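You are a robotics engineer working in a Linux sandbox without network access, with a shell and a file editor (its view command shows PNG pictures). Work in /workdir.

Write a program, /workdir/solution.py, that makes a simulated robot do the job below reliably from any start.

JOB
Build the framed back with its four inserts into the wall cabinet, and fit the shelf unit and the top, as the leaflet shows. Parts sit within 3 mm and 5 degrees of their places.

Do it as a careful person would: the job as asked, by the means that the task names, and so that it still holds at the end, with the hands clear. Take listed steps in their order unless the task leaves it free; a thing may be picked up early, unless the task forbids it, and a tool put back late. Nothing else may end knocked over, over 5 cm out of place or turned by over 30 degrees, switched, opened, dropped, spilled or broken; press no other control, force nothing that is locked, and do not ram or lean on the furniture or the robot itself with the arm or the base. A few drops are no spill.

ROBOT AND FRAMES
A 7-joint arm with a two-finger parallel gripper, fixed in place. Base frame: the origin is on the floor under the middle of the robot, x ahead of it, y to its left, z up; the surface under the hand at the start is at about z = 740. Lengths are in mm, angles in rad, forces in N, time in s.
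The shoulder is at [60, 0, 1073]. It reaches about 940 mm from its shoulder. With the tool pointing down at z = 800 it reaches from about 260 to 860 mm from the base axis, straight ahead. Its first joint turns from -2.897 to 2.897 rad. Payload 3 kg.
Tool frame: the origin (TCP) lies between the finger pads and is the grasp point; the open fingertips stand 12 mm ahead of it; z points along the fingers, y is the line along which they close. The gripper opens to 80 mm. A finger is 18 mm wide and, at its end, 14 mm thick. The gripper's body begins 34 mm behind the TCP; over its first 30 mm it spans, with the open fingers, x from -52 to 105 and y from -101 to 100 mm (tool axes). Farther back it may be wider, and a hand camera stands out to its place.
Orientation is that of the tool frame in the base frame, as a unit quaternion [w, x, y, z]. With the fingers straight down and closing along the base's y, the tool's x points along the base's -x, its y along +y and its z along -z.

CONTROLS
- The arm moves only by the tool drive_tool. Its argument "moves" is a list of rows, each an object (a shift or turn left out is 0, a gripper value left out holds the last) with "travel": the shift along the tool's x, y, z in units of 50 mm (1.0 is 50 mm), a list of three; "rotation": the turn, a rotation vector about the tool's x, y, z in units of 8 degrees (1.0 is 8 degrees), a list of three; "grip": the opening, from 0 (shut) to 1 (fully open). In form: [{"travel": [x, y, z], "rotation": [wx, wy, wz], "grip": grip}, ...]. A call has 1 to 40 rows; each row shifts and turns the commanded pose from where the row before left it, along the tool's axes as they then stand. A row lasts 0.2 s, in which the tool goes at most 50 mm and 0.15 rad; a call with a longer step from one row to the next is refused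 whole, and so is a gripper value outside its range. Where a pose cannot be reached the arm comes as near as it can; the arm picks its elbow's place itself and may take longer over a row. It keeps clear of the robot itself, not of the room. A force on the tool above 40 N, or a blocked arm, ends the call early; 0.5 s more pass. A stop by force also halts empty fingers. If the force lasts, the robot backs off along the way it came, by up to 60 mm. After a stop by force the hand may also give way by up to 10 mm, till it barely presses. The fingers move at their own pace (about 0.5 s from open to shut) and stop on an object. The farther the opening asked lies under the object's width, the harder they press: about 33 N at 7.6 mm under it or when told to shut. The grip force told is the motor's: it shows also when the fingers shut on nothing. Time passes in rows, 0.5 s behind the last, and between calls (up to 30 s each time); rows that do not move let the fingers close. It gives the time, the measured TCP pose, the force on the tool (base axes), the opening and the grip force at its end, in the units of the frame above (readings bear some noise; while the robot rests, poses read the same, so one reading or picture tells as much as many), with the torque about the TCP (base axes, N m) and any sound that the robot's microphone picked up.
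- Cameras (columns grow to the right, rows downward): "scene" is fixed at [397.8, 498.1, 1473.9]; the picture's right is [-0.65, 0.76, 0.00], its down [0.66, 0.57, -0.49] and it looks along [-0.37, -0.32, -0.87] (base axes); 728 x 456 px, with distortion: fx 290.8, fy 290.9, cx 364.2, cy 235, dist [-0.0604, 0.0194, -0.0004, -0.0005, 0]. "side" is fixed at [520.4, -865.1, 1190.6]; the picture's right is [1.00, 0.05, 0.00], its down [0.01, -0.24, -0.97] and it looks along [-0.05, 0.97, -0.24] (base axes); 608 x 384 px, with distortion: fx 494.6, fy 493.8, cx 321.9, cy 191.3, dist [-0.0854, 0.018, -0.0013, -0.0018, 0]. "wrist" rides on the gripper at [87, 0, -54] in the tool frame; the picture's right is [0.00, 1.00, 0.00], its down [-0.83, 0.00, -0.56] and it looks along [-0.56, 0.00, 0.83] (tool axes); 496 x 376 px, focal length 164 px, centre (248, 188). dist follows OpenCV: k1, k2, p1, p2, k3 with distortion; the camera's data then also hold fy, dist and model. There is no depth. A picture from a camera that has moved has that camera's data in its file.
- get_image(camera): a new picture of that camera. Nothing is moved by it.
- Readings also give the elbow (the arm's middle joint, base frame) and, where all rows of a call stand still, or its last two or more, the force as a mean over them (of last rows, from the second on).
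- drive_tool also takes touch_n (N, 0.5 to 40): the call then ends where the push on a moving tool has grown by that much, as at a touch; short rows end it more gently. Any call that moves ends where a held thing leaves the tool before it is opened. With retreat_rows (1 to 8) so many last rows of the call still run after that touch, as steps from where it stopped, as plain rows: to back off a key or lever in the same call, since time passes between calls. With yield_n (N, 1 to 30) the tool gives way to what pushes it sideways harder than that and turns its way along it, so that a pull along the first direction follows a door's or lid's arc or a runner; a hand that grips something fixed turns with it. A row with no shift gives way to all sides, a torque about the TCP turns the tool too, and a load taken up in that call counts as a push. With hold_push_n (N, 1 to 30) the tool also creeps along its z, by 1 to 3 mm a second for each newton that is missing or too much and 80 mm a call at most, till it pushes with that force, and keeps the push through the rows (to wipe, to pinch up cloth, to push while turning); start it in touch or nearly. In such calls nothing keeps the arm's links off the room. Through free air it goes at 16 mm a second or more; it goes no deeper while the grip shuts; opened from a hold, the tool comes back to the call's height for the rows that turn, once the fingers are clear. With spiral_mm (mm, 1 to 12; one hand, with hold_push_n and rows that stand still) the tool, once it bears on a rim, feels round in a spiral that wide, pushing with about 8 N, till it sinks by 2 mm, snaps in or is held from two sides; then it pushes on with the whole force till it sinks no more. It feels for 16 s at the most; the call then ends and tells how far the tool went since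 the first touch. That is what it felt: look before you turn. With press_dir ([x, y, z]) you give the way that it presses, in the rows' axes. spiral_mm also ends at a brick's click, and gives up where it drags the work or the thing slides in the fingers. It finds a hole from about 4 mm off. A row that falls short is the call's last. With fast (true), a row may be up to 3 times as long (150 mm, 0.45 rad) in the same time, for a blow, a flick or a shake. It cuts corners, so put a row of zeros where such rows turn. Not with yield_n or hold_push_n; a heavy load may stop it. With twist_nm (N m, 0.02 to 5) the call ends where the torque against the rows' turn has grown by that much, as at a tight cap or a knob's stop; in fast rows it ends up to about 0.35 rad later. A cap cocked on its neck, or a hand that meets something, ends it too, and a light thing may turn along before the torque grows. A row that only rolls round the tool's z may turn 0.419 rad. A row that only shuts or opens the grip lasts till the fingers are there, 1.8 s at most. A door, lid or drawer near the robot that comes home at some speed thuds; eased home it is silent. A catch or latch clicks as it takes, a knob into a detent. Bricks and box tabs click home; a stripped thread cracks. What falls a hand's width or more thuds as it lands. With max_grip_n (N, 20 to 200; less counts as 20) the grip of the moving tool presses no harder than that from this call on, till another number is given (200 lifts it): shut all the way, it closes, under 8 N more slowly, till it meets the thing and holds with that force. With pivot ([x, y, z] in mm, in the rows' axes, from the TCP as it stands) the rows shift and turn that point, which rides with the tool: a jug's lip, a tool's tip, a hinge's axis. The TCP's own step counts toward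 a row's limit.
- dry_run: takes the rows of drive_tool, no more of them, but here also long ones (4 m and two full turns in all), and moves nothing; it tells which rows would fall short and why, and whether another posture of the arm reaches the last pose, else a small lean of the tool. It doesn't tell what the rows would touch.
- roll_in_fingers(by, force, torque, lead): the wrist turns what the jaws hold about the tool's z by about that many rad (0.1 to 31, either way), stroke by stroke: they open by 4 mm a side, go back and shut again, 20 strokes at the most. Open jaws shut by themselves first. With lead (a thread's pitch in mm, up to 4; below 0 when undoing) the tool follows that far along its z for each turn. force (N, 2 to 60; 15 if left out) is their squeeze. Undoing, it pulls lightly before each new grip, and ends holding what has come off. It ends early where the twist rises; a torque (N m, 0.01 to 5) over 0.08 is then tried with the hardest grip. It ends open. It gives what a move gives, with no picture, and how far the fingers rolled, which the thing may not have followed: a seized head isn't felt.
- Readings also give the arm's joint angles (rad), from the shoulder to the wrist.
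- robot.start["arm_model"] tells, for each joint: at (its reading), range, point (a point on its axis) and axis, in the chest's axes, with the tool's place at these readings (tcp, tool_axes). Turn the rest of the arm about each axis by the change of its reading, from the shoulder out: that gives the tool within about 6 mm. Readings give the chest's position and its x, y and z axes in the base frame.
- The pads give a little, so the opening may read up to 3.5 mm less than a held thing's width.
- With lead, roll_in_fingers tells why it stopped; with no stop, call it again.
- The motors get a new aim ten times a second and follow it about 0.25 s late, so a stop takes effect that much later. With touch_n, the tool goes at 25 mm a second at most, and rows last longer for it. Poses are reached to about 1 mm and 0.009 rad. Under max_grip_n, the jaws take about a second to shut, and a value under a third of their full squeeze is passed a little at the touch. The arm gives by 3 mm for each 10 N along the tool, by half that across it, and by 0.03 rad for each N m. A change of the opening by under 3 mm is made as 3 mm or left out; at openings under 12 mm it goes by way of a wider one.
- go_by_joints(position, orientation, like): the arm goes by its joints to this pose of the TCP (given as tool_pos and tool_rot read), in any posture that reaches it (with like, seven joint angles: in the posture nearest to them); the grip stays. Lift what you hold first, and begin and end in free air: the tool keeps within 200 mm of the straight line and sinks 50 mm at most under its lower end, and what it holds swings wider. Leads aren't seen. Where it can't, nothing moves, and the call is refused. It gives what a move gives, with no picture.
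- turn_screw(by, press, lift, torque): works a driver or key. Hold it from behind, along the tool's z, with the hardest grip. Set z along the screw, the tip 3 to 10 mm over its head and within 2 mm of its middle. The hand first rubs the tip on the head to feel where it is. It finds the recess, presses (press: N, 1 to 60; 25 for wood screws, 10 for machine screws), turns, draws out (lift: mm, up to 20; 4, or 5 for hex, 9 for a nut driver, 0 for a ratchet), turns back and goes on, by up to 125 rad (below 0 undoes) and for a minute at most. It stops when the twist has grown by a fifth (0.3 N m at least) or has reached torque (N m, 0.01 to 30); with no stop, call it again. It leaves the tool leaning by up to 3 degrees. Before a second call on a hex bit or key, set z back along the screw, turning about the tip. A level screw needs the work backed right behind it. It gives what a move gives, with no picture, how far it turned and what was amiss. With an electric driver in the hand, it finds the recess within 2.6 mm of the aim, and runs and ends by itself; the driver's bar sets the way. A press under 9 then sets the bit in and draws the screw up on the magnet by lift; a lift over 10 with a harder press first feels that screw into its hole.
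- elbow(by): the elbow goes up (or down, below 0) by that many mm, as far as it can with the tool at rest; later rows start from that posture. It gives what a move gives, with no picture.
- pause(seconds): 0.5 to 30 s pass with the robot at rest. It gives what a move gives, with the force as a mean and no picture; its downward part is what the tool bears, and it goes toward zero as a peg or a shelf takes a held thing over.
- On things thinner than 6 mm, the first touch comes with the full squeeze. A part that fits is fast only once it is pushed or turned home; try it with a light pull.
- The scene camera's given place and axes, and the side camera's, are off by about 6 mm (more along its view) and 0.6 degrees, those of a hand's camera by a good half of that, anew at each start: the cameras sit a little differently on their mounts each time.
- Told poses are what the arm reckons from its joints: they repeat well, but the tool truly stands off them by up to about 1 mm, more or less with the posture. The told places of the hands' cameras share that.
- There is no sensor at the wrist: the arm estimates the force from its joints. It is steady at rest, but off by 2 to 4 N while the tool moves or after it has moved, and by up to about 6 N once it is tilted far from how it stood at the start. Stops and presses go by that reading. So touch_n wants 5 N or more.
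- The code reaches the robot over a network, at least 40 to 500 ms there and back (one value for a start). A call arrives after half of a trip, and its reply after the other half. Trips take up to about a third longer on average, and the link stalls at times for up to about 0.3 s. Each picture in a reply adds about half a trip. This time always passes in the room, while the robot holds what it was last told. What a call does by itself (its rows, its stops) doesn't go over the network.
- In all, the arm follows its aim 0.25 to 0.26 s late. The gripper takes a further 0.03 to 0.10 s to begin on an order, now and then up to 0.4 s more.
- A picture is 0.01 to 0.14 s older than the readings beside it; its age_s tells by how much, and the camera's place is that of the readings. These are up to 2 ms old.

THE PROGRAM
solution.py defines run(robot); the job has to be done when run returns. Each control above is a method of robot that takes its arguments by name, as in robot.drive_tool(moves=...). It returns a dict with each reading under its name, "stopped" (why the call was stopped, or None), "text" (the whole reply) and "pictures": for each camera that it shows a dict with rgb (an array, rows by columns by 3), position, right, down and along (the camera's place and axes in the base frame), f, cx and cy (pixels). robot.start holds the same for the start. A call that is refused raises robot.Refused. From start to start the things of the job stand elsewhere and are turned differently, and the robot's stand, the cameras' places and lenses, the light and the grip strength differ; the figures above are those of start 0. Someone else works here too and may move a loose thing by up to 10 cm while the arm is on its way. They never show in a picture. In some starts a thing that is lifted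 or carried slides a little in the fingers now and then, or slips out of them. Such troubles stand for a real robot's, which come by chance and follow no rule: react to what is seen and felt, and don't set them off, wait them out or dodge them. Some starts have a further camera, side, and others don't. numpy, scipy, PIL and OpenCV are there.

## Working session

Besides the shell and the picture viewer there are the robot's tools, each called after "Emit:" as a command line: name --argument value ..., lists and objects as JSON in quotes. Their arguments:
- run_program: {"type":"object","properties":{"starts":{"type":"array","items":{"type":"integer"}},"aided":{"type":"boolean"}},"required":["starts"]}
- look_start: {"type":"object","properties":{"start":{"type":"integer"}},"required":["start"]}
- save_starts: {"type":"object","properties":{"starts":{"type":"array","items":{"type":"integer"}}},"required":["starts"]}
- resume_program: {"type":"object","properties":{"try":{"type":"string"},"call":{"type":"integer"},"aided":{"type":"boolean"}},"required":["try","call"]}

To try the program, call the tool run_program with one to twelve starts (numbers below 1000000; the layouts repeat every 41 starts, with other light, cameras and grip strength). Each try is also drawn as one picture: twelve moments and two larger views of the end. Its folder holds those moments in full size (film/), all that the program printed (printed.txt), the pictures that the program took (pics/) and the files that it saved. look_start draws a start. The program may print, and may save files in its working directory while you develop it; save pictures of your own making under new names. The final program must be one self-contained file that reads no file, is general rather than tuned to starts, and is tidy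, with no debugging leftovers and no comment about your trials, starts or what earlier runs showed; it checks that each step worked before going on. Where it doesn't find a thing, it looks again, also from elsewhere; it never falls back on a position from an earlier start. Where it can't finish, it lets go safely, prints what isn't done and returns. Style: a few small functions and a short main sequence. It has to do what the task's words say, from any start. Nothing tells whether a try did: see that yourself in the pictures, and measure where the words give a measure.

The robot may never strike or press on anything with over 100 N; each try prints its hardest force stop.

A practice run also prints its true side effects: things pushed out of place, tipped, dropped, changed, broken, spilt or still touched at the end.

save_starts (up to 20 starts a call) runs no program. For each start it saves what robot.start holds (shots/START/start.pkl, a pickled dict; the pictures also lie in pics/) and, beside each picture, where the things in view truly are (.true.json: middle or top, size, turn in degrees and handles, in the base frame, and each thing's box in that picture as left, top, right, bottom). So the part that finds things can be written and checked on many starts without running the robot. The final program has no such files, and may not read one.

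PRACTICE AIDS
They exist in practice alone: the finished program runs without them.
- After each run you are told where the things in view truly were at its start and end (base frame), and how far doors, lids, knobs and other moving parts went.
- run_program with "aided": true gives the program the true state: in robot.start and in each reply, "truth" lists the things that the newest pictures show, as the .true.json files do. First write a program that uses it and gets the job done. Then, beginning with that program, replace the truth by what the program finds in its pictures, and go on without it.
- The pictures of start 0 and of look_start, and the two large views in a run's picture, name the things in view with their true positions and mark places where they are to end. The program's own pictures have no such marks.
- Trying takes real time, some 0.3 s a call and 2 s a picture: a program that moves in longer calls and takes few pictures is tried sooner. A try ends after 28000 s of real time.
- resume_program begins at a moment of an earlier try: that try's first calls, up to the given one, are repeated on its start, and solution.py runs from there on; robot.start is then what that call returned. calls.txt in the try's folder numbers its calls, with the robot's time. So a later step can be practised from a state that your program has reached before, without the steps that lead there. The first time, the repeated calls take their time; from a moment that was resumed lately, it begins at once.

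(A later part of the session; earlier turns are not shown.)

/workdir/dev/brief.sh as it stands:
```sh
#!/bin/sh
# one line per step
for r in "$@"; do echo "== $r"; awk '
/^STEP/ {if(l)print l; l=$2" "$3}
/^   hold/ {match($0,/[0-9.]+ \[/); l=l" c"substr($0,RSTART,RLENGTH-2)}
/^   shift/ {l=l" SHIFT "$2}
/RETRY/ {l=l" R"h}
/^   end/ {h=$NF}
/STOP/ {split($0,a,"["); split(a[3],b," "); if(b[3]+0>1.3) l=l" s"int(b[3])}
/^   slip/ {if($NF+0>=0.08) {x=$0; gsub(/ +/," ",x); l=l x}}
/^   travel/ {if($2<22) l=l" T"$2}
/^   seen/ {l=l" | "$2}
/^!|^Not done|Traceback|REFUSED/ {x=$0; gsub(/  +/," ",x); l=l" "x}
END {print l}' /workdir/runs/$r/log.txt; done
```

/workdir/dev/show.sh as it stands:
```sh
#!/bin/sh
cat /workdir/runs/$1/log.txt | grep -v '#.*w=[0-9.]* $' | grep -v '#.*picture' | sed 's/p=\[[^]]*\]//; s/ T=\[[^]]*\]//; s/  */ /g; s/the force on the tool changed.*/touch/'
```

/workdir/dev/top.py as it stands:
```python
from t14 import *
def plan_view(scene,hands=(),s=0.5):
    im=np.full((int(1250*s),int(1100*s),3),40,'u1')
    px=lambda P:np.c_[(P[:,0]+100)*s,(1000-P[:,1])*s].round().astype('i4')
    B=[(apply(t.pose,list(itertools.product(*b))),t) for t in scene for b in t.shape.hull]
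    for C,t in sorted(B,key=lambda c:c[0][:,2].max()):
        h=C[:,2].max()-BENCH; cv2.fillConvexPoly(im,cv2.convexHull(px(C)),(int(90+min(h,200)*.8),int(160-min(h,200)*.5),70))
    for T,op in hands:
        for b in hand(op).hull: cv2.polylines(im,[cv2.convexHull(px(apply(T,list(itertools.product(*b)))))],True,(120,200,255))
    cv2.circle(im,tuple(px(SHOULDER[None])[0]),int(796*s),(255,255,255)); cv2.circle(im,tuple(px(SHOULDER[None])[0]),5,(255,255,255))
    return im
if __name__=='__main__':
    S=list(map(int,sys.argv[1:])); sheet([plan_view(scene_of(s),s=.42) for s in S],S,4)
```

```bash
cd /workdir; dev/brief.sh 042_start420 042_start424 042_start415 042_start422 | cut -c1-1500
```

```text
== 042_start420
0 bottom SHIFT bottom c7.3 | 0.82
1 stile c5.9 | 0.30 | 0.78
2 stile c3.1 | 0.37
3 muntin c2.5 | 0.55
4 insert c3.3 slip [0.5 3.2] 0.55 0.56 +0.21 R151.6 slip [0. 3.2] 0.56 0.61 +0.28 R151.2 slip [0.5 2.8] 0.46 0.59 +0.19 R151.7 s149 slip [-0.25 1.6 ] 0.43 0.65 +0.10 R151.5 ! withdraw slip [0. 3.8] 0.44 0.57 +0.22 R150.9 slip [0.5 2.8] 0.59 0.56 +0.37 R150.7 slip [0.25 2.2 ] 0.55 0.55 +0.16 R150.8 s74 R74.4 s74 R74.2 s4 | 0.57
5 insert c1.5 ! dropped insert at [552.61 168.91 866.69] home [553.08 168.85 776.76] ! found again insert [ 9.17 -42.31 11.9 0.18 127.06 127.32] [0. 1. 0.] ! found again insert [ 9.33 -42.28 10.88 0.29 127.01 127.34] [0. 1. 0.] ! found again insert [ 9.49 -42.25 10.77 0.31 127.03 127.35] [0. 1. 0.] ! measured insert [ 9.67 -42.73 12.11 0.18 127.04 127.48] [0. 1. 0.] c1.5 ! found again insert [ 9.41 77.22 12.73 90.18 -0.2 -0.2 ] [-0. 1. 0.] ! found again insert [ 0.05 0.25 68.95 0.12 179.88 0.1 ] [-0. 1. 0.] ! found again insert [ 9.4 8.63 11.91 -0.08 -127.08 -127.48] [ 0. 1. -0.] ! measured insert [ 5.19 8.41 13.8 -0.11 126.91 127.51]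 [-0. 1. 0.] c9.3 ! found again insert [-0.06 -1.16 0.03 0.09 0.07 0.11] [0. 1. 0.] ! measured insert [ 4.3 1.11 69.46 -0.1 -179.71 -0.04] [ 0. 1. -0.] c8.8 ! found again insert [ 0.06 -1.21 68.94 -0.24 -179.94 0.1 ] [0. 1. 0.] ! measured insert [-4.75 0.96 -0.33 0.02 0.18 -0.01] [ 0. 1. -0.] c9.7 ! found again insert [-10.56 -12.22 72.24 1.6 113.9 138.27] [ 0.02 -0.19 0.98] ! measured insert [ -9.43 -13.05 75.28 -0.31 -117.75 -135.93] [-0. -0.14 0.99] c4.1 ! practice drop low ! dropped insert at [521.38 125.53 866.88] home [515.63 130.57 777.87] ! found again insert [-4.45 -8.83 10.6 98.35 -0.9 -0.86] [ 0. 1. -0.] ! found again insert [ 0.46 1.85 -0.28 0.05 -0.14 -0.18] [ 0. 1. -0.] ! found again insert [-3.3 -8.35 10.36 98.35 -0.49 -0.36] [ 0. 1. -0.] ! found again insert [ 0.45 1.51 -0.24 0.05 -0.11 -0.17] [ 0. 1. -0.] ! found again insert [-3
== 042_start424
0 bottom c11.3 ! practice drop low ! dropped bottom rail at [256.18 638.52 822.19] home [251.54 633.54 754.3 ] SHIFT bottom c6.6 | 0.91
1 stile c8.9 | 0.67
2 stile c7.2 | 0.60
3 muntin c2.5 | 0.60
4 insert c4.9 | 0.51
5 insert c5.7 ! dropped insert at [588.38 274.78 867.13] home [588.17 274.56 776.95] ! found again insert [-30.91 -0.47 7.43 7.36 9.01 0.49] [-0.15 0.13 0.98] ! measured insert [ -30.28 -0.48 7.8 -12.87 11.51 -178.55] [ 0.14 -0.13 0.98] c7.8 slip [0.75 0.8 ] 0.68 0.62 +0.21 | 0.70
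6 middle c10.0 | 0.95
7 shelf c0.0 ! found again shelf unit [-15.95 -68.01 0.68 0.1 -0.04 2.88] [-0. -0. 1.] c0.0 ! dropped shelf unit at [780.93 272.7 815.43] home [781.28 273.39 787.44] c0.0 | 0.88
8 muntin c0.0 ! practice drop route ! dropped muntin at [ 416.63 458.07 1040.18] home [ 77.3 646.38 784.98] ! found again muntin [128.23 359.24 47.49 81.88 -44.84 -44.9 ] [-0. 1. 0.] ! measured muntin [131.13 357.89 47.39 81.28 -46.34 -46.42] [-0. 1. 0.] ! found again muntin [-122.8 9.17 460.36 69.49 59.49 76.07] [ 0.99 -0.11 -0.04] Not done, as the muntin is not found. Still to fit: muntin, insert, insert, top rail, top. ! end
== 042_start415
0 bottom SHIFT bottom c9.1 | 0.88
1 stile c8.6 ! practice drop low ! dropped stile at [115.87 694.75 909.29] home [121.47 690.34 827.74] ! found again stile [ 37.53 167.87 26.85 93.2 -8.26 -14.85] [-0.08 1. -0.06] ! measured stile [ -5.54 8.2 16.38 -82.91 25.41 3.73] [-0.33 -0.94 0.06] c3.1 | 0.54
2 stile SHIFT stile c5.3 ! practice drop low ! dropped stile at [ 63.05 743.43 833.4 ] home [ 64.33 744.19 747.2 ] ! found again stile [ -6.13 -1. 165.57 -178.99 -9.57 -8.49] [-0.11 0.99 -0.01] ! measured stile [ 9.7 1.88 0.77 9.1 -0.01 -179.28] [ 0.01 1. -0. ] SHIFT stile c4.2 ! stood up stile 0 c3.1 T15 | 0.50 SHIFT middle
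3 muntin c2.5 | 0.64
4 insert c0.5 | 0.63
5 insert c0.5 R149.4 s148 slip [ 0. -1.] 0.69 0.72 +0.11 R150.1 | 0.39
6 middle c6.9 | 0.94
7 shelf c2.1 ! practice drop low ! dropped shelf unit at [650.02 276.17 875.82] home [644.24 279.13 787.03] ! found again shelf unit [ 57.83 -11.81 3.31 0.09 -0.55 24.37] [0.01 0. 1. ] c0.0 | 0.75
8 muntin c0.0 | 0.64
9 insert c2.2 | 0.56
10 insert c1.0 | 0.39
11 top c2.9 | 0.93
12 top c0.6 | 0.92 ! end
== 042_start422
0 bottom c12.2 ! practice drop low ! dropped bottom rail at [264.88 537.84 835.84] home [267.31 539.75 754.86] ! found again bottom rail [ 4.22 -1.25 5.42 87.97 3.63 4. ] [0.01 1. 0.04] ! measured bottom rail [ 4.29 -1.02 5.28 89.99 3.89 3.77] [0. 1. 0.] ! found again middle rail [ -0.04 21.24 9.15 101.52 -0.11 0.05] [ 0. 0.98 -0.2 ] ! measured middle rail [-0.1 20.94 9.8 99.98 -0.16 0.12] [ 0. 0.98 -0.17] SHIFT bottom c6.6 ! stood up bottom rail 3 c0.8 ! found again bottom rail [-115.94 -174.55 32.43 107.38 -127.46 3.17] [-0.16 -0.98 -0.15] ! measured bottom rail [-120.81 -181.25 2.96 -9.47 -9.06 -98.33] [-0.15 0.99 0.02] SHIFT bottom c10.6 ! dropped bottom rail at [ 144.92 721.55 1155.72] home [148.43 721.86 744.57] ! found again bottom rail [ 5.35 0.76 175.5 146.34 -3.3 99.62] [ 0. -1. -0.07] ! measured bottom rail [ 32.97 -2.16 164.57 -98.63 9.43 144.82] [ 0. -0.99 0.14] ! rake bottom rail [161.57 837.07 771.09] [ 0.45 0.33 -0.83] [-29.21 -21.04 0. ] True SHIFT bottom c9.0 ! stood up bottom rail 3 c2.5 Not done, as the bottom rail is not found. Still to fit: bottom rail, stile, stile, muntin, insert, insert, middle rail, shelf unit, muntin, insert, insert, top rail, top. ! end
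```

```bash
cd /workdir; dev/show.sh 042_start424 | awk '/^STEP 8/{f=1} f' | cut -c1-200 | head -120; ls runs/042_start424 | head -30
```

```text
STEP 8 muntin
 hold muntin 0.0 [ -0. 0. -54. -0. -0. -180.] [0. 0. 0. 0. 0. 0.]
 travel 40 3 [0, 0]
 watch [('top rail', 0.98)]
 far fit 0.83 [-0.27 -0.14 -0.19 -0.05 -0. -0.02]
 near fit 0.85 [ 0.19 0.1 0.37 -0.02 -0.01 0.06]
 gripped 12.0 [0.06 0.67 0.48 0.26 0.07 0.13]
 travel 40 3 [0, 0]
! practice drop route
! dropped muntin at [ 416.63 458.07 1040.18] home [ 77.3 646.38 784.98]
 travel 40 2 [0, 0]
 travel 40 2 [0, 0]
 travel 40 2 [0, 0]
 watch [('carcass', 0.78), ('top', 0.9), ('top rail', 0.96)]
 muntin 5 0.31 0.3 [391. 377. 765.] [-0.25 -0.8 -0.54]
 muntin 5 0.31 0.27 [487. 594. 780.] [-0.57 -0.82 -0.01]
 muntin 4 0.31 0.27 [513. 589. 757.] [-0.59 0.77 0.24]
 muntin 2 0.31 0.27 [598. 517. 764.] [-0.82 -0.46 -0.33]
 muntin 2 0.31 0.27 [538. 543. 761.] [-0.84 0.54 0.01]
 muntin 5 0.31 0.27 [283. 621. 787.] [ 0.18 -0.74 -0.65]
 muntin 2 0.31 0.27 [597. 509. 770.] [-0.73 -0.13 0.68]
 muntin 1 0.31 0.27 [540. 480. 811.] [-0.22 -0.38 0.9 ]
 muntin 4 0.31 0.32 [408. 365. 771.] [-0.29 0.74 -0.6 ]
 muntin 3 0.31 0.31 [485. 584. 787.] [ 0.86 -0.44 0.27]
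 muntin 4 0.3 0.66 [596. 243. 760.] [-0. 1. 0.]
 muntin 4 0.29 0.29 [423. 640. 760.] [-0. 1. 0.]
 muntin 4 0.29 0.48 [455. 683. 760.] [ 0. 1. -0.]
 muntin 4 0.29 0.62 [542. 244. 760.] [ 0. 1. -0.]
 muntin 4 0.25 0.49 [562. 328. 760.] [0. 1. 0.]
 travel 40 2 [0, 0]
 travel 40 2 [0, 0]
 travel 40 2 [0, 0]
 watch [('carcass', 0.78), ('top', 0.9), ('top rail', 0.97)]
 muntin 4 0.63 0.59 [521. 841. 750.] [0.34 0.81 0.47]
 muntin 5 0.63 0.79 [520. 836. 756.] [-0.08 -0.9 0.44]
 muntin 2 0.62 0.87 [518. 834. 760.] [-0.85 0.31 -0.43]
 muntin 2 0.62 0.86 [515. 830. 761.] [-0.89 -0.32 0.31]
 muntin 3 0.62 0.87 [517. 833. 758.] [0.87 0.3 0.4 ]
 muntin 2 0.62 0.87 [513. 830. 760.] [-0.85 -0.31 0.43]
 muntin 2 0.62 0.86 [514. 830. 761.] [-0.88 -0.31 0.36]
 muntin 2 0.62 0.85 [512. 827. 762.] [-0.85 -0.26 0.47]
 muntin 2 0.62 0.82 [517. 830. 764.] [-0.88 0.28 -0.38]
 muntin 2 0.61 0.83 [513. 829. 761.] [-0.85 0.35 -0.39]
 muntin 4 0.3 0.81 [774. 487. 746.] [ 0. 1. -0.]
 muntin 4 0.29 0.82 [761. 484. 760.] [ 0. 1. -0.]
 muntin 4 0.26 0.46 [ 96. 658. 760.] [-0. 1. -0.]
 muntin 4 0.22 0.72 [749. 462. 746.] [0. 1. 0.]
 muntin 4 0.15 0.6 [377. 804. 760.] [0. 1. 0.]
 muntin 4 0.12 0.37 [309. 325. 746.] [0. 1. 0.]
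 muntin 4 0.09 0.48 [416. 786. 746.] [-0. 1. 0.]
 muntin 4 0.08 0.44 [408. 767. 760.] [ 0. 1. -0.]
 travel 40 2 [0, 0]
 travel 40 2 [0, 0]
 travel 40 2 [0, 0]
 watch [('carcass', 0.78), ('top', 0.89), ('top rail', 0.96)]
 muntin 3 0.62 0.58 [526. 842. 754.] [ 0.91 -0.29 -0.29]
 muntin 5 0.62 0.58 [525. 846. 748.] [-0.36 -0.84 0.4 ]
 muntin 4 0.62 0.58 [524. 843. 749.] [0.35 0.85 0.39]
 muntin 5 0.62 0.58 [525. 846. 748.] [-0.34 -0.85 0.41]
 muntin 5 0.62 0.58 [529. 847. 750.] [ 0.43 -0.86 -0.27]
 muntin 5 0.61 0.57 [527. 848. 747.] [ 0.34 -0.87 -0.36]
 muntin 5 0.61 0.57 [525. 846. 748.] [ 0.34 -0.84 -0.43]
 muntin 4 0.61 0.57 [522. 842. 750.] [0.3 0.85 0.43]
 muntin 5 0.61 0.57 [523. 844. 750.] [-0.34 -0.83 0.44]
 muntin 5 0.61 0.57 [525. 845. 749.] [ 0.35 -0.85 -0.4 ]
 muntin 4 0.44 0.68 [543. 858. 746.] [0. 1. 0.]
 muntin 4 0.29 0.86 [774. 488. 746.] [-0. 1. 0.]
 muntin 4 0.27 0.49 [178. 740. 760.] [-0. 1. -0.]
 muntin 4 0.19 0.65 [256. 951. 760.] [0. 1. 0.]
 muntin 4 0.16 0.58 [258. 966. 746.] [-0. 1. -0.]
 muntin 4 0.15 0.52 [313. 903. 746.] [-0. 1. 0.]
 muntin 4 0.13 0.59 [377. 803. 760.] [0. 1. 0.]
 muntin 4 0.12 0.46 [381. 823. 746.] [-0. 1. 0.]
 muntin 4 0.1 0.47 [350. 862. 746.] [-0. 1. -0.]
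 muntin 4 0.07 0.49 [408. 767. 760.] [-0. 1. 0.]
 muntin 4 0.06 0.47 [415. 787. 746.] [0. 1. 0.]
! found again muntin [128.23 359.24 47.49 81.88 -44.84 -44.9 ] [-0. 1. 0.]
 travel 40 2 [0, 0]
 muntin 4 0.6 1.08 [774. 486. 746.] [-0. 1. 0.]
 muntin 5 0.31 0.58 [777. 469. 759.] [-0.28 -0.93 0.25]
 muntin 5 0.31 0.63 [765. 475. 751.] [ 0.68 -0.72 0.11]
 muntin 2 0.31 0.59 [762. 467. 778.] [-0.79 0.18 -0.58]
 muntin 5 0.31 0.69 [761. 472. 750.] [ 0.77 -0.64 0.01]
 muntin 5 0.31 0.27 [764. 477. 753.] [-0.6 -0.74 -0.3 ]
 muntin 5 0.31 0.61 [776. 468. 761.] [ 0.28 -0.93 -0.23]
 muntin 4 0.31 0.56 [776. 458. 766.] [0.09 0.85 0.51]
 muntin 4 0.31 0.65 [760. 470. 762.] [0.63 0.71 0.31]
 muntin 4 0.31 0.64 [763. 466. 757.] [ 0.73 0.66 -0.16]
 muntin 4 0.3 0.66 [749. 460. 746.] [-0. 1. 0.]
 muntin 4 0.3 0.66 [749. 460. 746.] [-0. 1. 0.]
 muntin 4 0.3 0.66 [749. 460. 746.] [-0. 1. 0.]
 muntin 4 0.3 0.66 [749. 460. 746.] [-0. 1. 0.]
 muntin 4 0.29 0.41 [754. 473. 760.] [-0. 1. -0.]
 muntin 4 0.29 0.41 [754. 473. 760.] [-0. 1. -0.]
 muntin 4 0.29 0.41 [754. 473. 760.] [-0. 1. -0.]
 muntin 4 0.29 0.41 [754. 473. 760.] [-0. 1. -0.]
 muntin 4 0.29 0.74 [775. 486. 746.] [-0. 1. 0.]
 muntin 4 0.28 0.62 [757. 482. 760.] [ 0. 1. -0.]
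 muntin 4 0.26 0.45 [761. 465. 746.] [-0. 1. 0.]
! measured muntin [131.13 357.89 47.39 81.28 -46.34 -46.42] [-0. 1. 0.]
 travel 40 2 [0, 0]
 travel 40 2 [0, 0]
 travel 40 2 [0, 0]
 watch [('carcass', 0.66), ('top', 0.93)]
 muntin 2 0.31 0.27 [909. 706. 821.] [-0.95 0.18 0.25]
 muntin 3 0.31 0.27 [600. 513. 765.] [ 0.87 -0.17 -0.46]
 muntin 5 0.31 0.27 [995. 633. 797.] [ 0.37 -0.9 -0.22]
 muntin 2 0.31 0.27 [971. 663. 791.] [-0.71 -0.26 -0.66]
 muntin 1 0.31 0.27 [613. 491. 786.] [0.44 0.4 0.81]
 muntin 5 0.31 0.27 [593. 494. 784.] [ 0.21 -0.86 -0.47]
 muntin 5 0.31 0.27 [983. 689. 818.] [ 0.02 -0.88 -0.48]
 muntin 0 0.31 0.27 [948. 702. 812.] [-0.67 -0. 0.74]
 muntin 0 0.31 0.32 [550. 498. 808.] [-0.44 -0.3 0.84]
 muntin 1 0.31 0.27 [961. 664. 802.] [ 0.12 -0.16 0.98]
 muntin 4 0.3 0.47 [626. 272. 760.] [-0. 1. 0.]
 muntin 4 0.3 0.8 [775. 488. 746.] [ 0. 1. -0.]
 muntin 4 0.29 0.74 [765. 485. 760.] [-0. 1. 0.]
 muntin 4 0.28 0.67 [558. 282. 760.] [ 0. 1. -0.]
 muntin 4 0.28 0.66 [660. 480. 760.] [-0. 1. 0.]
 muntin 4 0.26 0.61 [750. 463. 746.] [-0. 1. -0.]
calls.pkl
calls.txt
film
film.png
log.txt
pics
printed.txt
solution.py
state127.pkl
state170.pkl
state214.pkl
state250.pkl
state28.pkl
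state302.pkl
state393.pkl
state450.pkl
state519.pkl
state594.pkl
```

```bash
cd /workdir; cat dev/t92.py; cat dev/dv.py; cat dev/rp.py; cat dev/t98.py
```

```text
from dv import *
run=sys.argv[1]; step=int(sys.argv[2]); which=eval(sys.argv[3]); cols=int(sys.argv[4]); sc_=float(sys.argv[5])
a,sc=state(run); vs=views_of(run,a.mount,True); ids=step_pics(run,step); print(len(ids),ids)
ids=[ids[k] for k in which if k<len(ids)]
sheet([vs[i].image.astype('u1')[:330] for i in ids],ids,cols,scale=sc_)
import os; os.environ['OMP_NUM_THREADS']='1'; os.environ['OPENBLAS_NUM_THREADS']='1'
import sys; sys.path.insert(0,'/workdir/dev')
from sol import *
import sol, time, pickle, glob
from sheet import sheet, V
np.set_printoptions(suppress=True,precision=2,linewidth=170)
def pp(T): return np.r_[T[:3,3],Rotation.from_matrix(T[:3,:3]).as_euler('xyz',degrees=True)]
def draw(v,things,scene=None,z=2,box=None,col=(0,255,0)):
    im=cv2.resize(v.image.clip(0,255).astype('u1'),None,fx=z,fy=z,interpolation=cv2.INTER_CUBIC)
    for t in things:
        if t.pose is None: continue
        u=Edges(v,t,things if scene is None else scene,np.eye(4)).pixels
        for p in u: cv2.circle(im,(int((p[0]+.5)*z*16-8),int((p[1]+.5)*z*16-8)),8,col,-1,cv2.LINE_AA,4)
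    return im[:310*z] if box is None else im[box[1]*z:box[3]*z,box[0]*z:box[2]*z]

import rec
def views_of(d,mount=None,idx=False):
    L=rec.load(glob.glob('/workdir/runs/'+d)[0]); out={}; mount=MOUNT.copy() if mount is None else mount
    for n,(name,kw,r) in enumerate(L):
        if isinstance(r,str): continue
        if name=='get_image' and kw['camera']=='wrist': out[n]=View(r['pictures']['wrist'],last['tool_pos'],last['gripper_width'],mount)
        elif 'tool_pos' in r: last=r
    return out if idx else list(out.values())
def step_pics(run,step):
    """call numbers of the pictures in a step"""
    out=[];on=False
    for l in open(f'/workdir/runs/{run}/log.txt'):
        if l.startswith('STEP'): on=int(l.split()[1])==step
        if on and l.strip().endswith('picture'): out.append(int(l.split()[0][1:]))
    return out
class A_: 
    def __init__(s): s.mount=MOUNT.copy()
def state(run,n=None):
    fs=sorted(glob.glob(f'/workdir/runs/{run}/state*.pkl'),key=lambda f:int(f.split('state')[-1][:-4]))
    if n is not None: fs=[f for f in fs if int(f.split('state')[-1][:-4])<=n]
    a=A_(); sc,ex=rec.restore(a,fs[-1]); return a,sc
def pics(run,step,which=None):
    a,sc=state(run); vs=views_of(run,a.mount,True); ids=step_pics(run,step)
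    return [vs[i] for i in (ids if which is None else [ids[k] for k in which])]
"""Replay a run's recorded replies from a saved state up to a call number; returns arm, scene."""
from top import *
sol.shift=shift
class End(BaseException): pass
class Fake:
    class Refused(Exception): pass
    def __init__(s,run,n0,n1):
        s.L=rec.load('/workdir/runs/'+run); s.n=n0; s.n1=n1
        s.start=next(r for _,_,r in s.L[n0::-1] if not isinstance(r,str) and 'tool_pos' in r)
    def __getattr__(s,name):
        def call(**kw):
            if s.n>=s.n1 or s.n+1>=len(s.L): raise End
            s.n+=1; nm,_,r=s.L[s.n]
            if nm!=name: print('replay diverges at',s.n,nm,name); raise End
            if isinstance(r,str): raise s.Refused(r)
            return r
        return call
def replay(run,n1,drop=None,quiet=True):
    fs=sorted(int(f.split('state')[-1][:-4]) for f in glob.glob(f'/workdir/runs/{run}/state*.pkl'))
    n0=max(n for n in fs[:-1] if n<n1); r=Fake(run,n0,n1); arm=Arm(r); scene=rec.restore(arm,f'/workdir/runs/{run}/state{n0}.pkl')[0]
    fetch0=sol.fetch; todo=[drop] if drop else []
    def clumsy(arm,shape,seats,scene):
        seat=fetch0(arm,shape,seats,scene)
        if todo:
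            todo.pop(); load,arm.load=arm.load,None
            for _ in range(3+(drop=='swing')): arm.read(r.drive_tool())
            arm.aim=arm.pose; arm.load=load; raise Dropped()
        return seat
    sol.fetch=clumsy
    with contextlib.redirect_stdout(io.StringIO() if quiet else sys.stdout):
        try: build(arm,FRAME+FILLING,scene)
        except End: pass
        except Trouble as t: print('trouble',t,file=sys.stderr); arm.tb=t.__traceback__
    sol.fetch=fetch0
    return arm,scene
def frame_of(tb,name):
    while tb:
        if tb.tb_frame.f_code.co_name==name: f=tb.tb_frame.f_locals
        tb=tb.tb_next
    return f
def keep(arm,scene,name,**extra):
    class R: n=0
    cwd=os.getcwd(); os.chdir('/workdir/tmp'); rec.save(R,arm,scene,joints=arm.joints,pose=arm.pose,opening=arm.opening,**extra); os.rename('state0.pkl',name+'.pkl'); os.chdir(cwd)
def back(name):
    a=A_(); sc,ex=rec.restore(a,f'/workdir/tmp/{name}.pkl'); a.__dict__.update(ex); return a,sc
def gym_replay(run,step,n1=10**6,quiet=True):
    """Replay one practice drop of a gym run; returns arm, scene (arm.tb = traceback of a Trouble)."""
    L=open(f'/workdir/runs/{run}/log.txt').read().split('\n'); i=next(i for i,l in enumerate(L) if l.startswith(f'STEP {step} '))
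    n0=int(L[i-1].split()[-1]); name=L[i].split(None,2)[2]; kind=next((l.split()[-1] for l in L[i:] if 'practice drop' in l),None)
    r=Fake(run,n0,n1); arm=Arm(r); scene=rec.restore(arm,f'/workdir/runs/{run}/state{n0}.pkl')[0]; only=[]; f0,c0=sol.fetch,sol.choose_part
    def clumsy(arm,shape,seats,scene):
        seat=f0(arm,shape,seats,scene)
        if not only:
            only.append(arm.load); load,arm.load=arm.load,None
            for _ in range(3+(kind=='swing')): arm.read(r.drive_tool())
            arm.aim=arm.pose; arm.load=load; raise Dropped()
        if in_cabinet(seat): raise End
        return seat
    sol.fetch=clumsy; sol.choose_part=lambda sh,se,sc:(only[0],choose_hold(only[0],se,without(only[0],sc),15)) if only else c0(sh,se,sc)
    shape,places=next(s for s in FRAME+FILLING if NAMES[s[0]].startswith(name))
    with contextlib.redirect_stdout(io.StringIO() if quiet else sys.stdout):
        try: install(arm,shape,open_seats(shape,places,scene),scene)
        except End as t: arm.tb=t.__traceback__
        except Trouble as t: print('trouble',t,file=sys.stderr); arm.tb=t.__traceback__
    sol.fetch,sol.choose_part=f0,c0; arm.part=only[0] if only else None
    return arm,scene
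import rec,glob,re,sys,pickle
for d in sorted(glob.glob('../runs/%s*'%sys.argv[1])):
    try: f=open(d+'/calls.pkl','rb')
    except: continue
    n=-1; last=None; out=[]
    while True:
        try: name,kw,r=pickle.load(f)
        except Exception: break
        n+=1
        if isinstance(r,dict):
            m=re.search(r'hardest press of base, trunk or arm so far: (\d+)',r.get('text',''))
            if m and m.group(1)!=last: last=m.group(1); out.append((n,name[:5],last))
    print(d[8:],n,out)
```

```bash
cd /workdir/dev; python t92.py 042_start424 8 'range(2,16)' 4 0.9; cd ..; dev/show.sh 042_start424 | awk '/^STEP 8/{f=1} f' | grep -v '^ muntin' | cut -c1-200 | sed -n 20,70p; tail -20 runs/042_start424/printed.txt
```

```text
21 [524, 527, 539, 542, 545, 548, 551, 554, 557, 560, 563, 566, 569, 572, 575, 578, 581, 584, 587, 590, 593]
 travel 40 2 [0, 0]
 travel 40 2 [0, 0]
 watch [('carcass', 0.78), ('top', 0.89), ('top rail', 0.96)]
! found again muntin [128.23 359.24 47.49 81.88 -44.84 -44.9 ] [-0. 1. 0.]
 travel 40 2 [0, 0]
! measured muntin [131.13 357.89 47.39 81.28 -46.34 -46.42] [-0. 1. 0.]
 travel 40 2 [0, 0]
 travel 40 2 [0, 0]
 travel 40 2 [0, 0]
 watch [('carcass', 0.66), ('top', 0.93)]
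 travel 40 2 [0, 0]
 travel 40 2 [0, 0]
 travel 40 2 [0, 0]
 watch [('carcass', 0.7), ('top', 0.93), ('top rail', 0.9)]
 travel 40 2 [0, 0]
 travel 40 2 [0, 0]
 travel 40 2 [0, 0]
 watch [('carcass', 0.7), ('top', 0.92), ('top rail', 0.92)]
! found again muntin [-122.8 9.17 460.36 69.49 59.49 76.07] [ 0.99 -0.11 -0.04]
Not done, as the muntin is not found. Still to fit: muntin, insert, insert, top rail, top.
== state 594
! end
real 1218 s, waiting 861 s, 594 calls
8.01   0.68   0.1   -0.04   2.88] [-0. -0.  1.]
! dropped shelf unit at [780.93 272.7  815.43] home [781.28 273.39 787.44]
! practice drop route
! dropped muntin at [ 416.63  458.07 1040.18] home [ 77.3  646.38 784.98]
! found again muntin [128.23 359.24  47.49  81.88 -44.84 -44.9 ] [-0.  1.  0.]
! measured muntin [131.13 357.89  47.39  81.28 -46.34 -46.42] [-0.  1.  0.]
! found again muntin [-122.8     9.17  460.36   69.49   59.49   76.07] [ 0.99 -0.11 -0.04]
Not done, as the muntin is not found. Still to fit: muntin, insert, insert, top rail, top.
! end
real 1218 s, waiting 861 s, 594 calls
```

View /workdir/tmp/a.png

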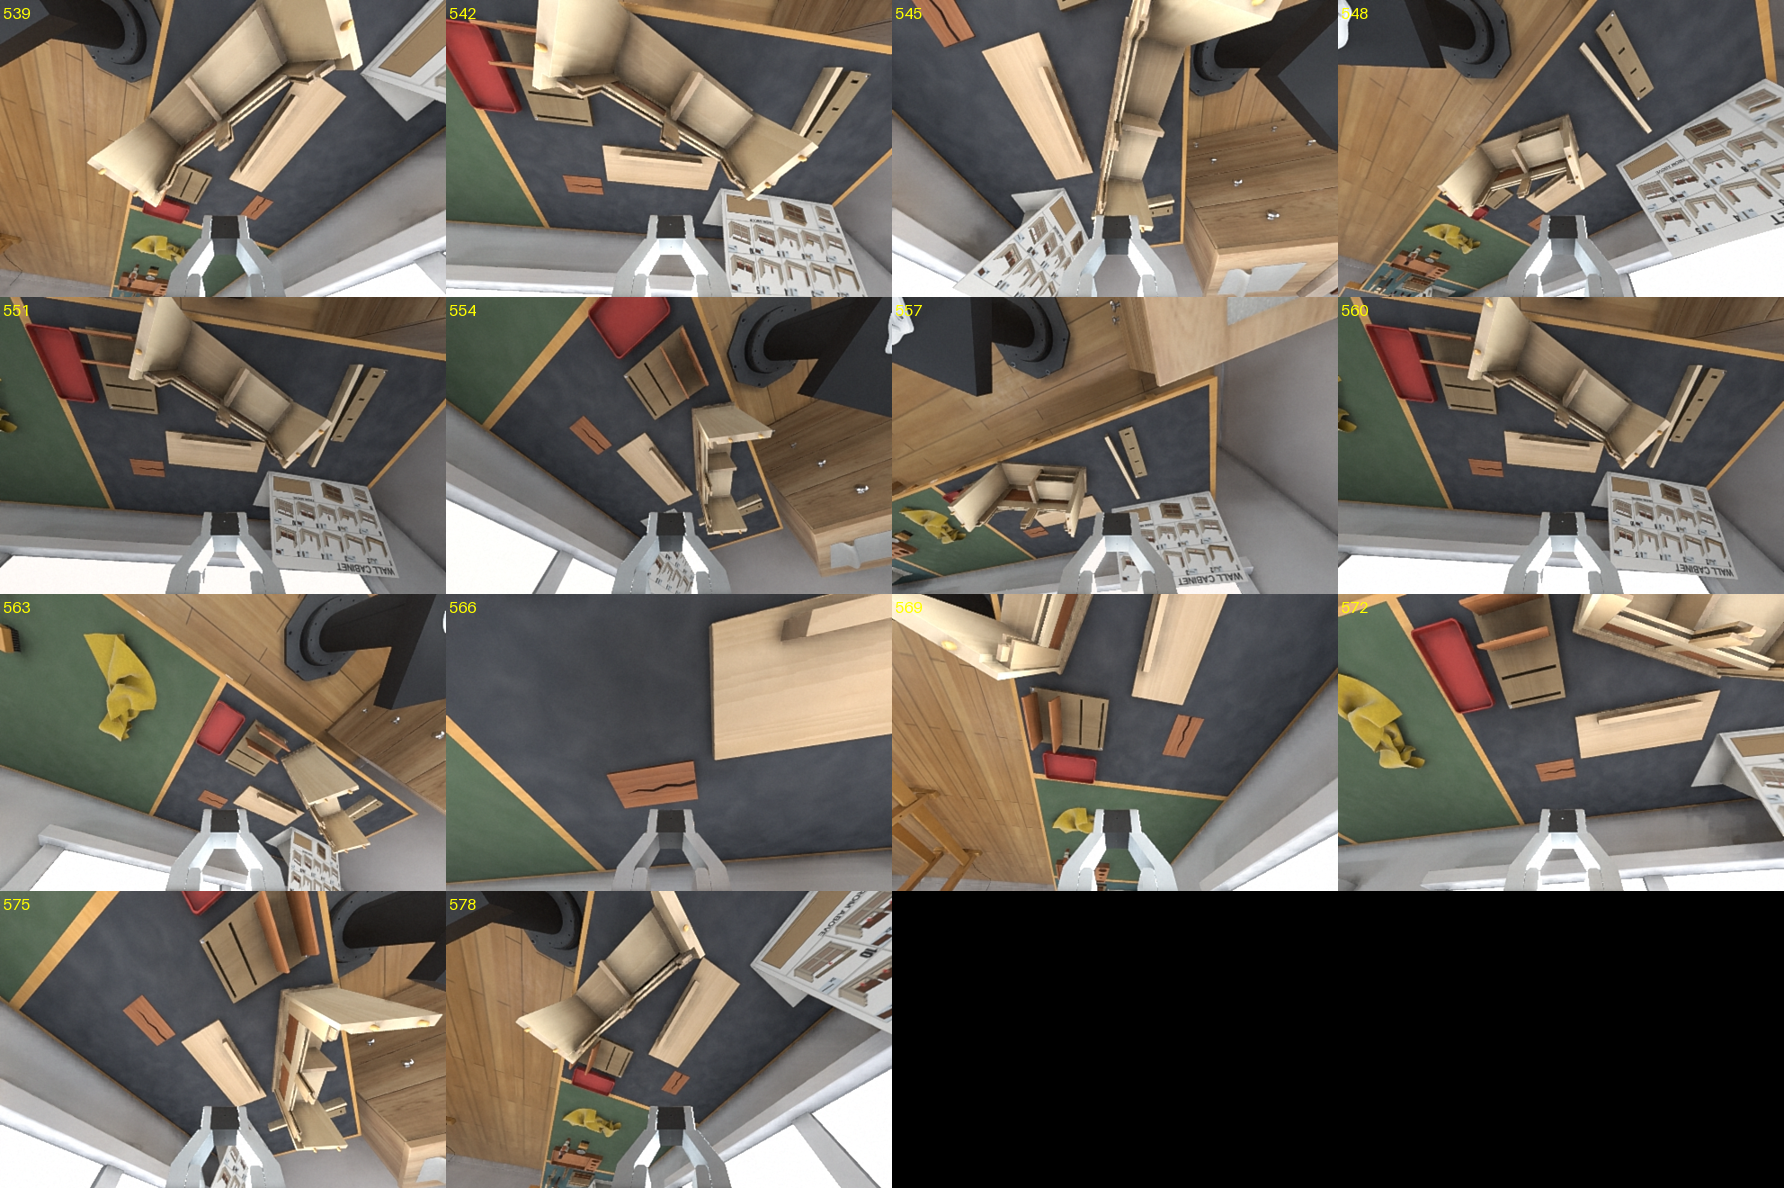

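```bash
cd /workdir; dev/show.sh 042_start420 | awk '/^STEP 5/{f=1} f' | grep -v 'travel' | cut -c1-150 | awk '{ if ($1=="insert") {if($4+0>0.85) print} else print }' | head -150
```

```text
STEP 5 insert
 hold insert 1.5 [ -15. 0. -46. -0. -0. -180.] [0. 0. 0. 0. 0. 0.]
 watch [('top', 0.68), ('shelf unit', 0.9)]
 far fit 0.76 [ 0.32 -0.1 -0.16 -0.01 -0.04 -0.12]
 near fit 0.61 [-0.25 0.01 -0.19 -0. 0. 0.09]
 gripped 4.4 [ 0.38 -0.05 -0.15 0.16 0.16 -0.05]
 #352 drive t=605.4 F=[-1.1, 0.9, -1.0] w=0.0 stopped in row 2: the held thing left the tool; the commande
! dropped insert at [552.61 168.91 866.69] home [553.08 168.85 776.76]
 watch [('carcass', 0.62), ('top', 0.75), ('shelf unit', 0.86)]
 crack [0 1]
 crack [0.64 0.04]
 insert 4 0.76 1.24 [554. 156. 755.] [0. 1. 0.]
! found again insert [ 9.17 -42.31 11.9 0.18 127.06 127.32] [0. 1. 0.]
 crack [0.81 0.04]
 insert 4 0.7 0.92 [557. 166. 763.] [-0.03 0.99 -0.11]
 crack [0.78 0.05]
 crack [0.8 0.05]
 insert 4 0.7 0.93 [557. 166. 763.] [ 0.01 0.99 -0.17]
 crack [0.79 0.04]
 insert 4 0.68 1.11 [551. 159. 757.] [ 0. 1. -0.]
 crack [0.79 0.04]
 insert 4 0.6 1.03 [554. 156. 756.] [0. 1. 0.]
 crack [0 1]
 crack [0 1]
 crack [0 1]
 crack [0 1]
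 crack [0 1]
 crack [0 1]
 crack [0 1]
 crack [0 1]
 crack [0 1]
 crack [0 1]
 crack [0 1]
 crack [0 1]
 watch [('carcass', 0.64), ('top', 0.76), ('shelf unit', 0.85)]
 crack [0.64 0.04]
 crack [0.64 0.04]
 crack [0.64 0.04]
 crack [0 1]
 crack [0.64 0.04]
 insert 4 0.68 1.12 [554. 156. 755.] [0. 1. 0.]
 crack [0.54 0.42]
! found again insert [ 9.33 -42.28 10.88 0.29 127.01 127.34] [0. 1. 0.]
 crack [0.78 0.04]
 crack [0.78 0.04]
 crack [0.78 0.04]
 crack [0.78 0.04]
 crack [0.78 0.04]
 insert 4 0.6 1.0 [553. 155. 754.] [0. 1. 0.]
 crack [0.79 0.04]
 insert 4 0.59 1.0 [553. 156. 756.] [0. 1. 0.]
 crack [0 1]
 crack [0 1]
 crack [0 1]
 crack [0 1]
 crack [0 1]
 crack [0 1]
 crack [0 1]
 crack [0 1]
 crack [0 1]
 crack [0 1]
 crack [0 1]
 crack [0 1]
 watch [('carcass', 0.65), ('top', 0.76), ('shelf unit', 0.85), ('middle rail', 0.67), ('top rail', 0.82)]
 crack [0.65 0.03]
 crack [0.64 0.04]
 crack [0.64 0.04]
 crack [0.66 0.04]
 crack [0.64 0.04]
 insert 4 0.58 1.02 [554. 156. 754.] [0. 1. 0.]
 crack [0.33 0.05]
 crack [0.54 0.41]
 crack [0.33 0.12]
! found again insert [ 9.49 -42.25 10.77 0.31 127.03 127.35] [0. 1. 0.]
 crack [0.79 0.05]
 insert 4 0.6 1.02 [554. 156. 756.] [0. 1. 0.]
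 crack [0.78 0.05]
 crack [0.78 0.05]
 crack [0.79 0.05]
 insert 4 0.5 0.93 [554. 156. 756.] [0. 1. 0.]
 crack [0 1]
 crack [0 1]
 crack [0 1]
 crack [0 1]
 crack [0 1]
 crack [0 1]
 crack [0 1]
 crack [0 1]
 crack [0 1]
 crack [0 1]
 crack [0 1]
 crack [0 1]
 crack [0.98 0.22]
! measured insert [ 9.67 -42.73 12.11 0.18 127.04 127.48] [0. 1. 0.]
 hold insert 1.5 [ -15. 0. -46. -0. -0. -180.] [0. 0. 0. 0. 0. 0.]
 watch [('top', 0.65), ('insert', 0.38)]
 far fit 0.36 [ 0.2 0.72 -0.68 -0.05 0.01 0.07]
 watch [('carcass', 0.62), ('top', 0.72), ('shelf unit', 0.87), ('insert', 0.44)]
 crack [0 1]
 crack [0.63 0.04]
 insert 4 0.79 1.24 [554. 157. 756.] [-0. 1. 0.]
 crack [0.64 0.06]
 insert 4 0.48 0.9 [544. 114. 755.] [-0. 1. 0.]
 crack [0 1]
 crack [0.65 0.04]
 insert 4 0.43 0.9 [498. 160. 755.] [0. 1. 0.]
! found again insert [ 9.41 77.22 12.73 90.18 -0.2 -0.2 ] [-0. 1. 0.]
 crack [0 1]
 crack [0.79 0.05]
 insert 4 0.73 1.11 [551. 160. 758.] [ 0. 1. -0.]
 crack [0.79 0.06]
 insert 4 0.6 1.02 [554. 156. 757.] [-0. 1. -0.]
 crack [0 1]
 crack [0 1]
 crack [0 1]
 crack [0 1]
 crack [0 1]
 crack [0.99 0.07]
 crack [0.94 0.08]
 crack [0.94 0.08]
 crack [0.94 0.08]
 crack [0.94 0.08]
 crack [0 1]
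 crack [0 1]
 crack [0.63 0.04]
 insert 4 0.79 1.24 [554. 157. 756.] [-0. 1. 0.]
 crack [0.65 0.08]
 insert 4 0.47 0.92 [537. 107. 755.] [-0. 1. 0.]
 crack [0 1]
 crack [0.65 0.04]
 insert 4 0.44 0.91 [498. 160. 755.] [0. 1. 0.]
! found again insert [ 0.05 0.25 68.95 0.12 179.88 0.1 ] [-0. 1. 0.]
 crack [0.8 0.04]
 insert 4 0.76 1.13 [551. 160. 758.] [-0. 1. 0.]
 crack [0.79 0.04]
 insert 4 0.6 1.03 [554. 156. 757.] [-0. 1. -0.]
 crack [0.98 0.09]
 crack [0 1]
 crack [0 1]
 crack [0 1]
 crack [0 1]
 crack [0 1]
 crack [0.94 0.05]
 crack [0.94 0.05]
 crack [0.94 0.05]
 crack [0.94 0.05]
 crack [0 1]
 watch [('carcass', 0.63), ('top', 0.74), ('shelf unit', 0.85), ('insert', 0.39)]
 crack [0 1]
 crack [0.63 0.04]
```

```bash
cd /workdir/dev; python t92.py 042_start420 5 '[1,2,3,4,5,6,7,8,20,21,22,23]' 4 0.9
```

```text
189 [345, 348, 356, 359, 362, 366, 370, 373, 378, 382, 385, 388, 392, 397, 400, 405, 410, 413, 416, 420, 425, 428, 433, 439, 443, 446, 449, 453, 457, 460, 465, 470, 474, 477, 482, 486, 489, 492, 496, 500, 503, 508, 514, 518, 521, 524, 528, 532, 535, 540, 546, 550, 553, 556, 560, 564, 567, 572, 578, 582, 585, 588, 592, 596, 599, 603, 608, 611, 622, 625, 628, 632, 636, 639, 644, 649, 653, 656, 661, 665, 668, 671, 675, 679, 682, 687, 692, 696, 699, 704, 709, 712, 715, 719, 723, 726, 731, 736, 740, 743, 747, 750, 753, 756, 760, 764, 767, 772, 776, 779, 782, 786, 790, 793, 798, 803, 806, 809, 817, 820, 823, 827, 831, 834, 839, 845, 849, 852, 855, 859, 863, 866, 871, 877, 881, 884, 887, 891, 895, 898, 903, 909, 913, 916, 919, 923, 927, 930, 935, 941, 945, 948, 951, 955, 959, 962, 967, 973, 977, 980, 983, 987, 991, 994, 999, 1005, 1009, 1012, 1015, 1019, 1023, 1026, 1031, 1037, 1041, 1044, 1047, 1051, 1055, 1058, 1063, 1069, 1073, 1076, 1079, 1083, 1087, 1090, 1095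]
```

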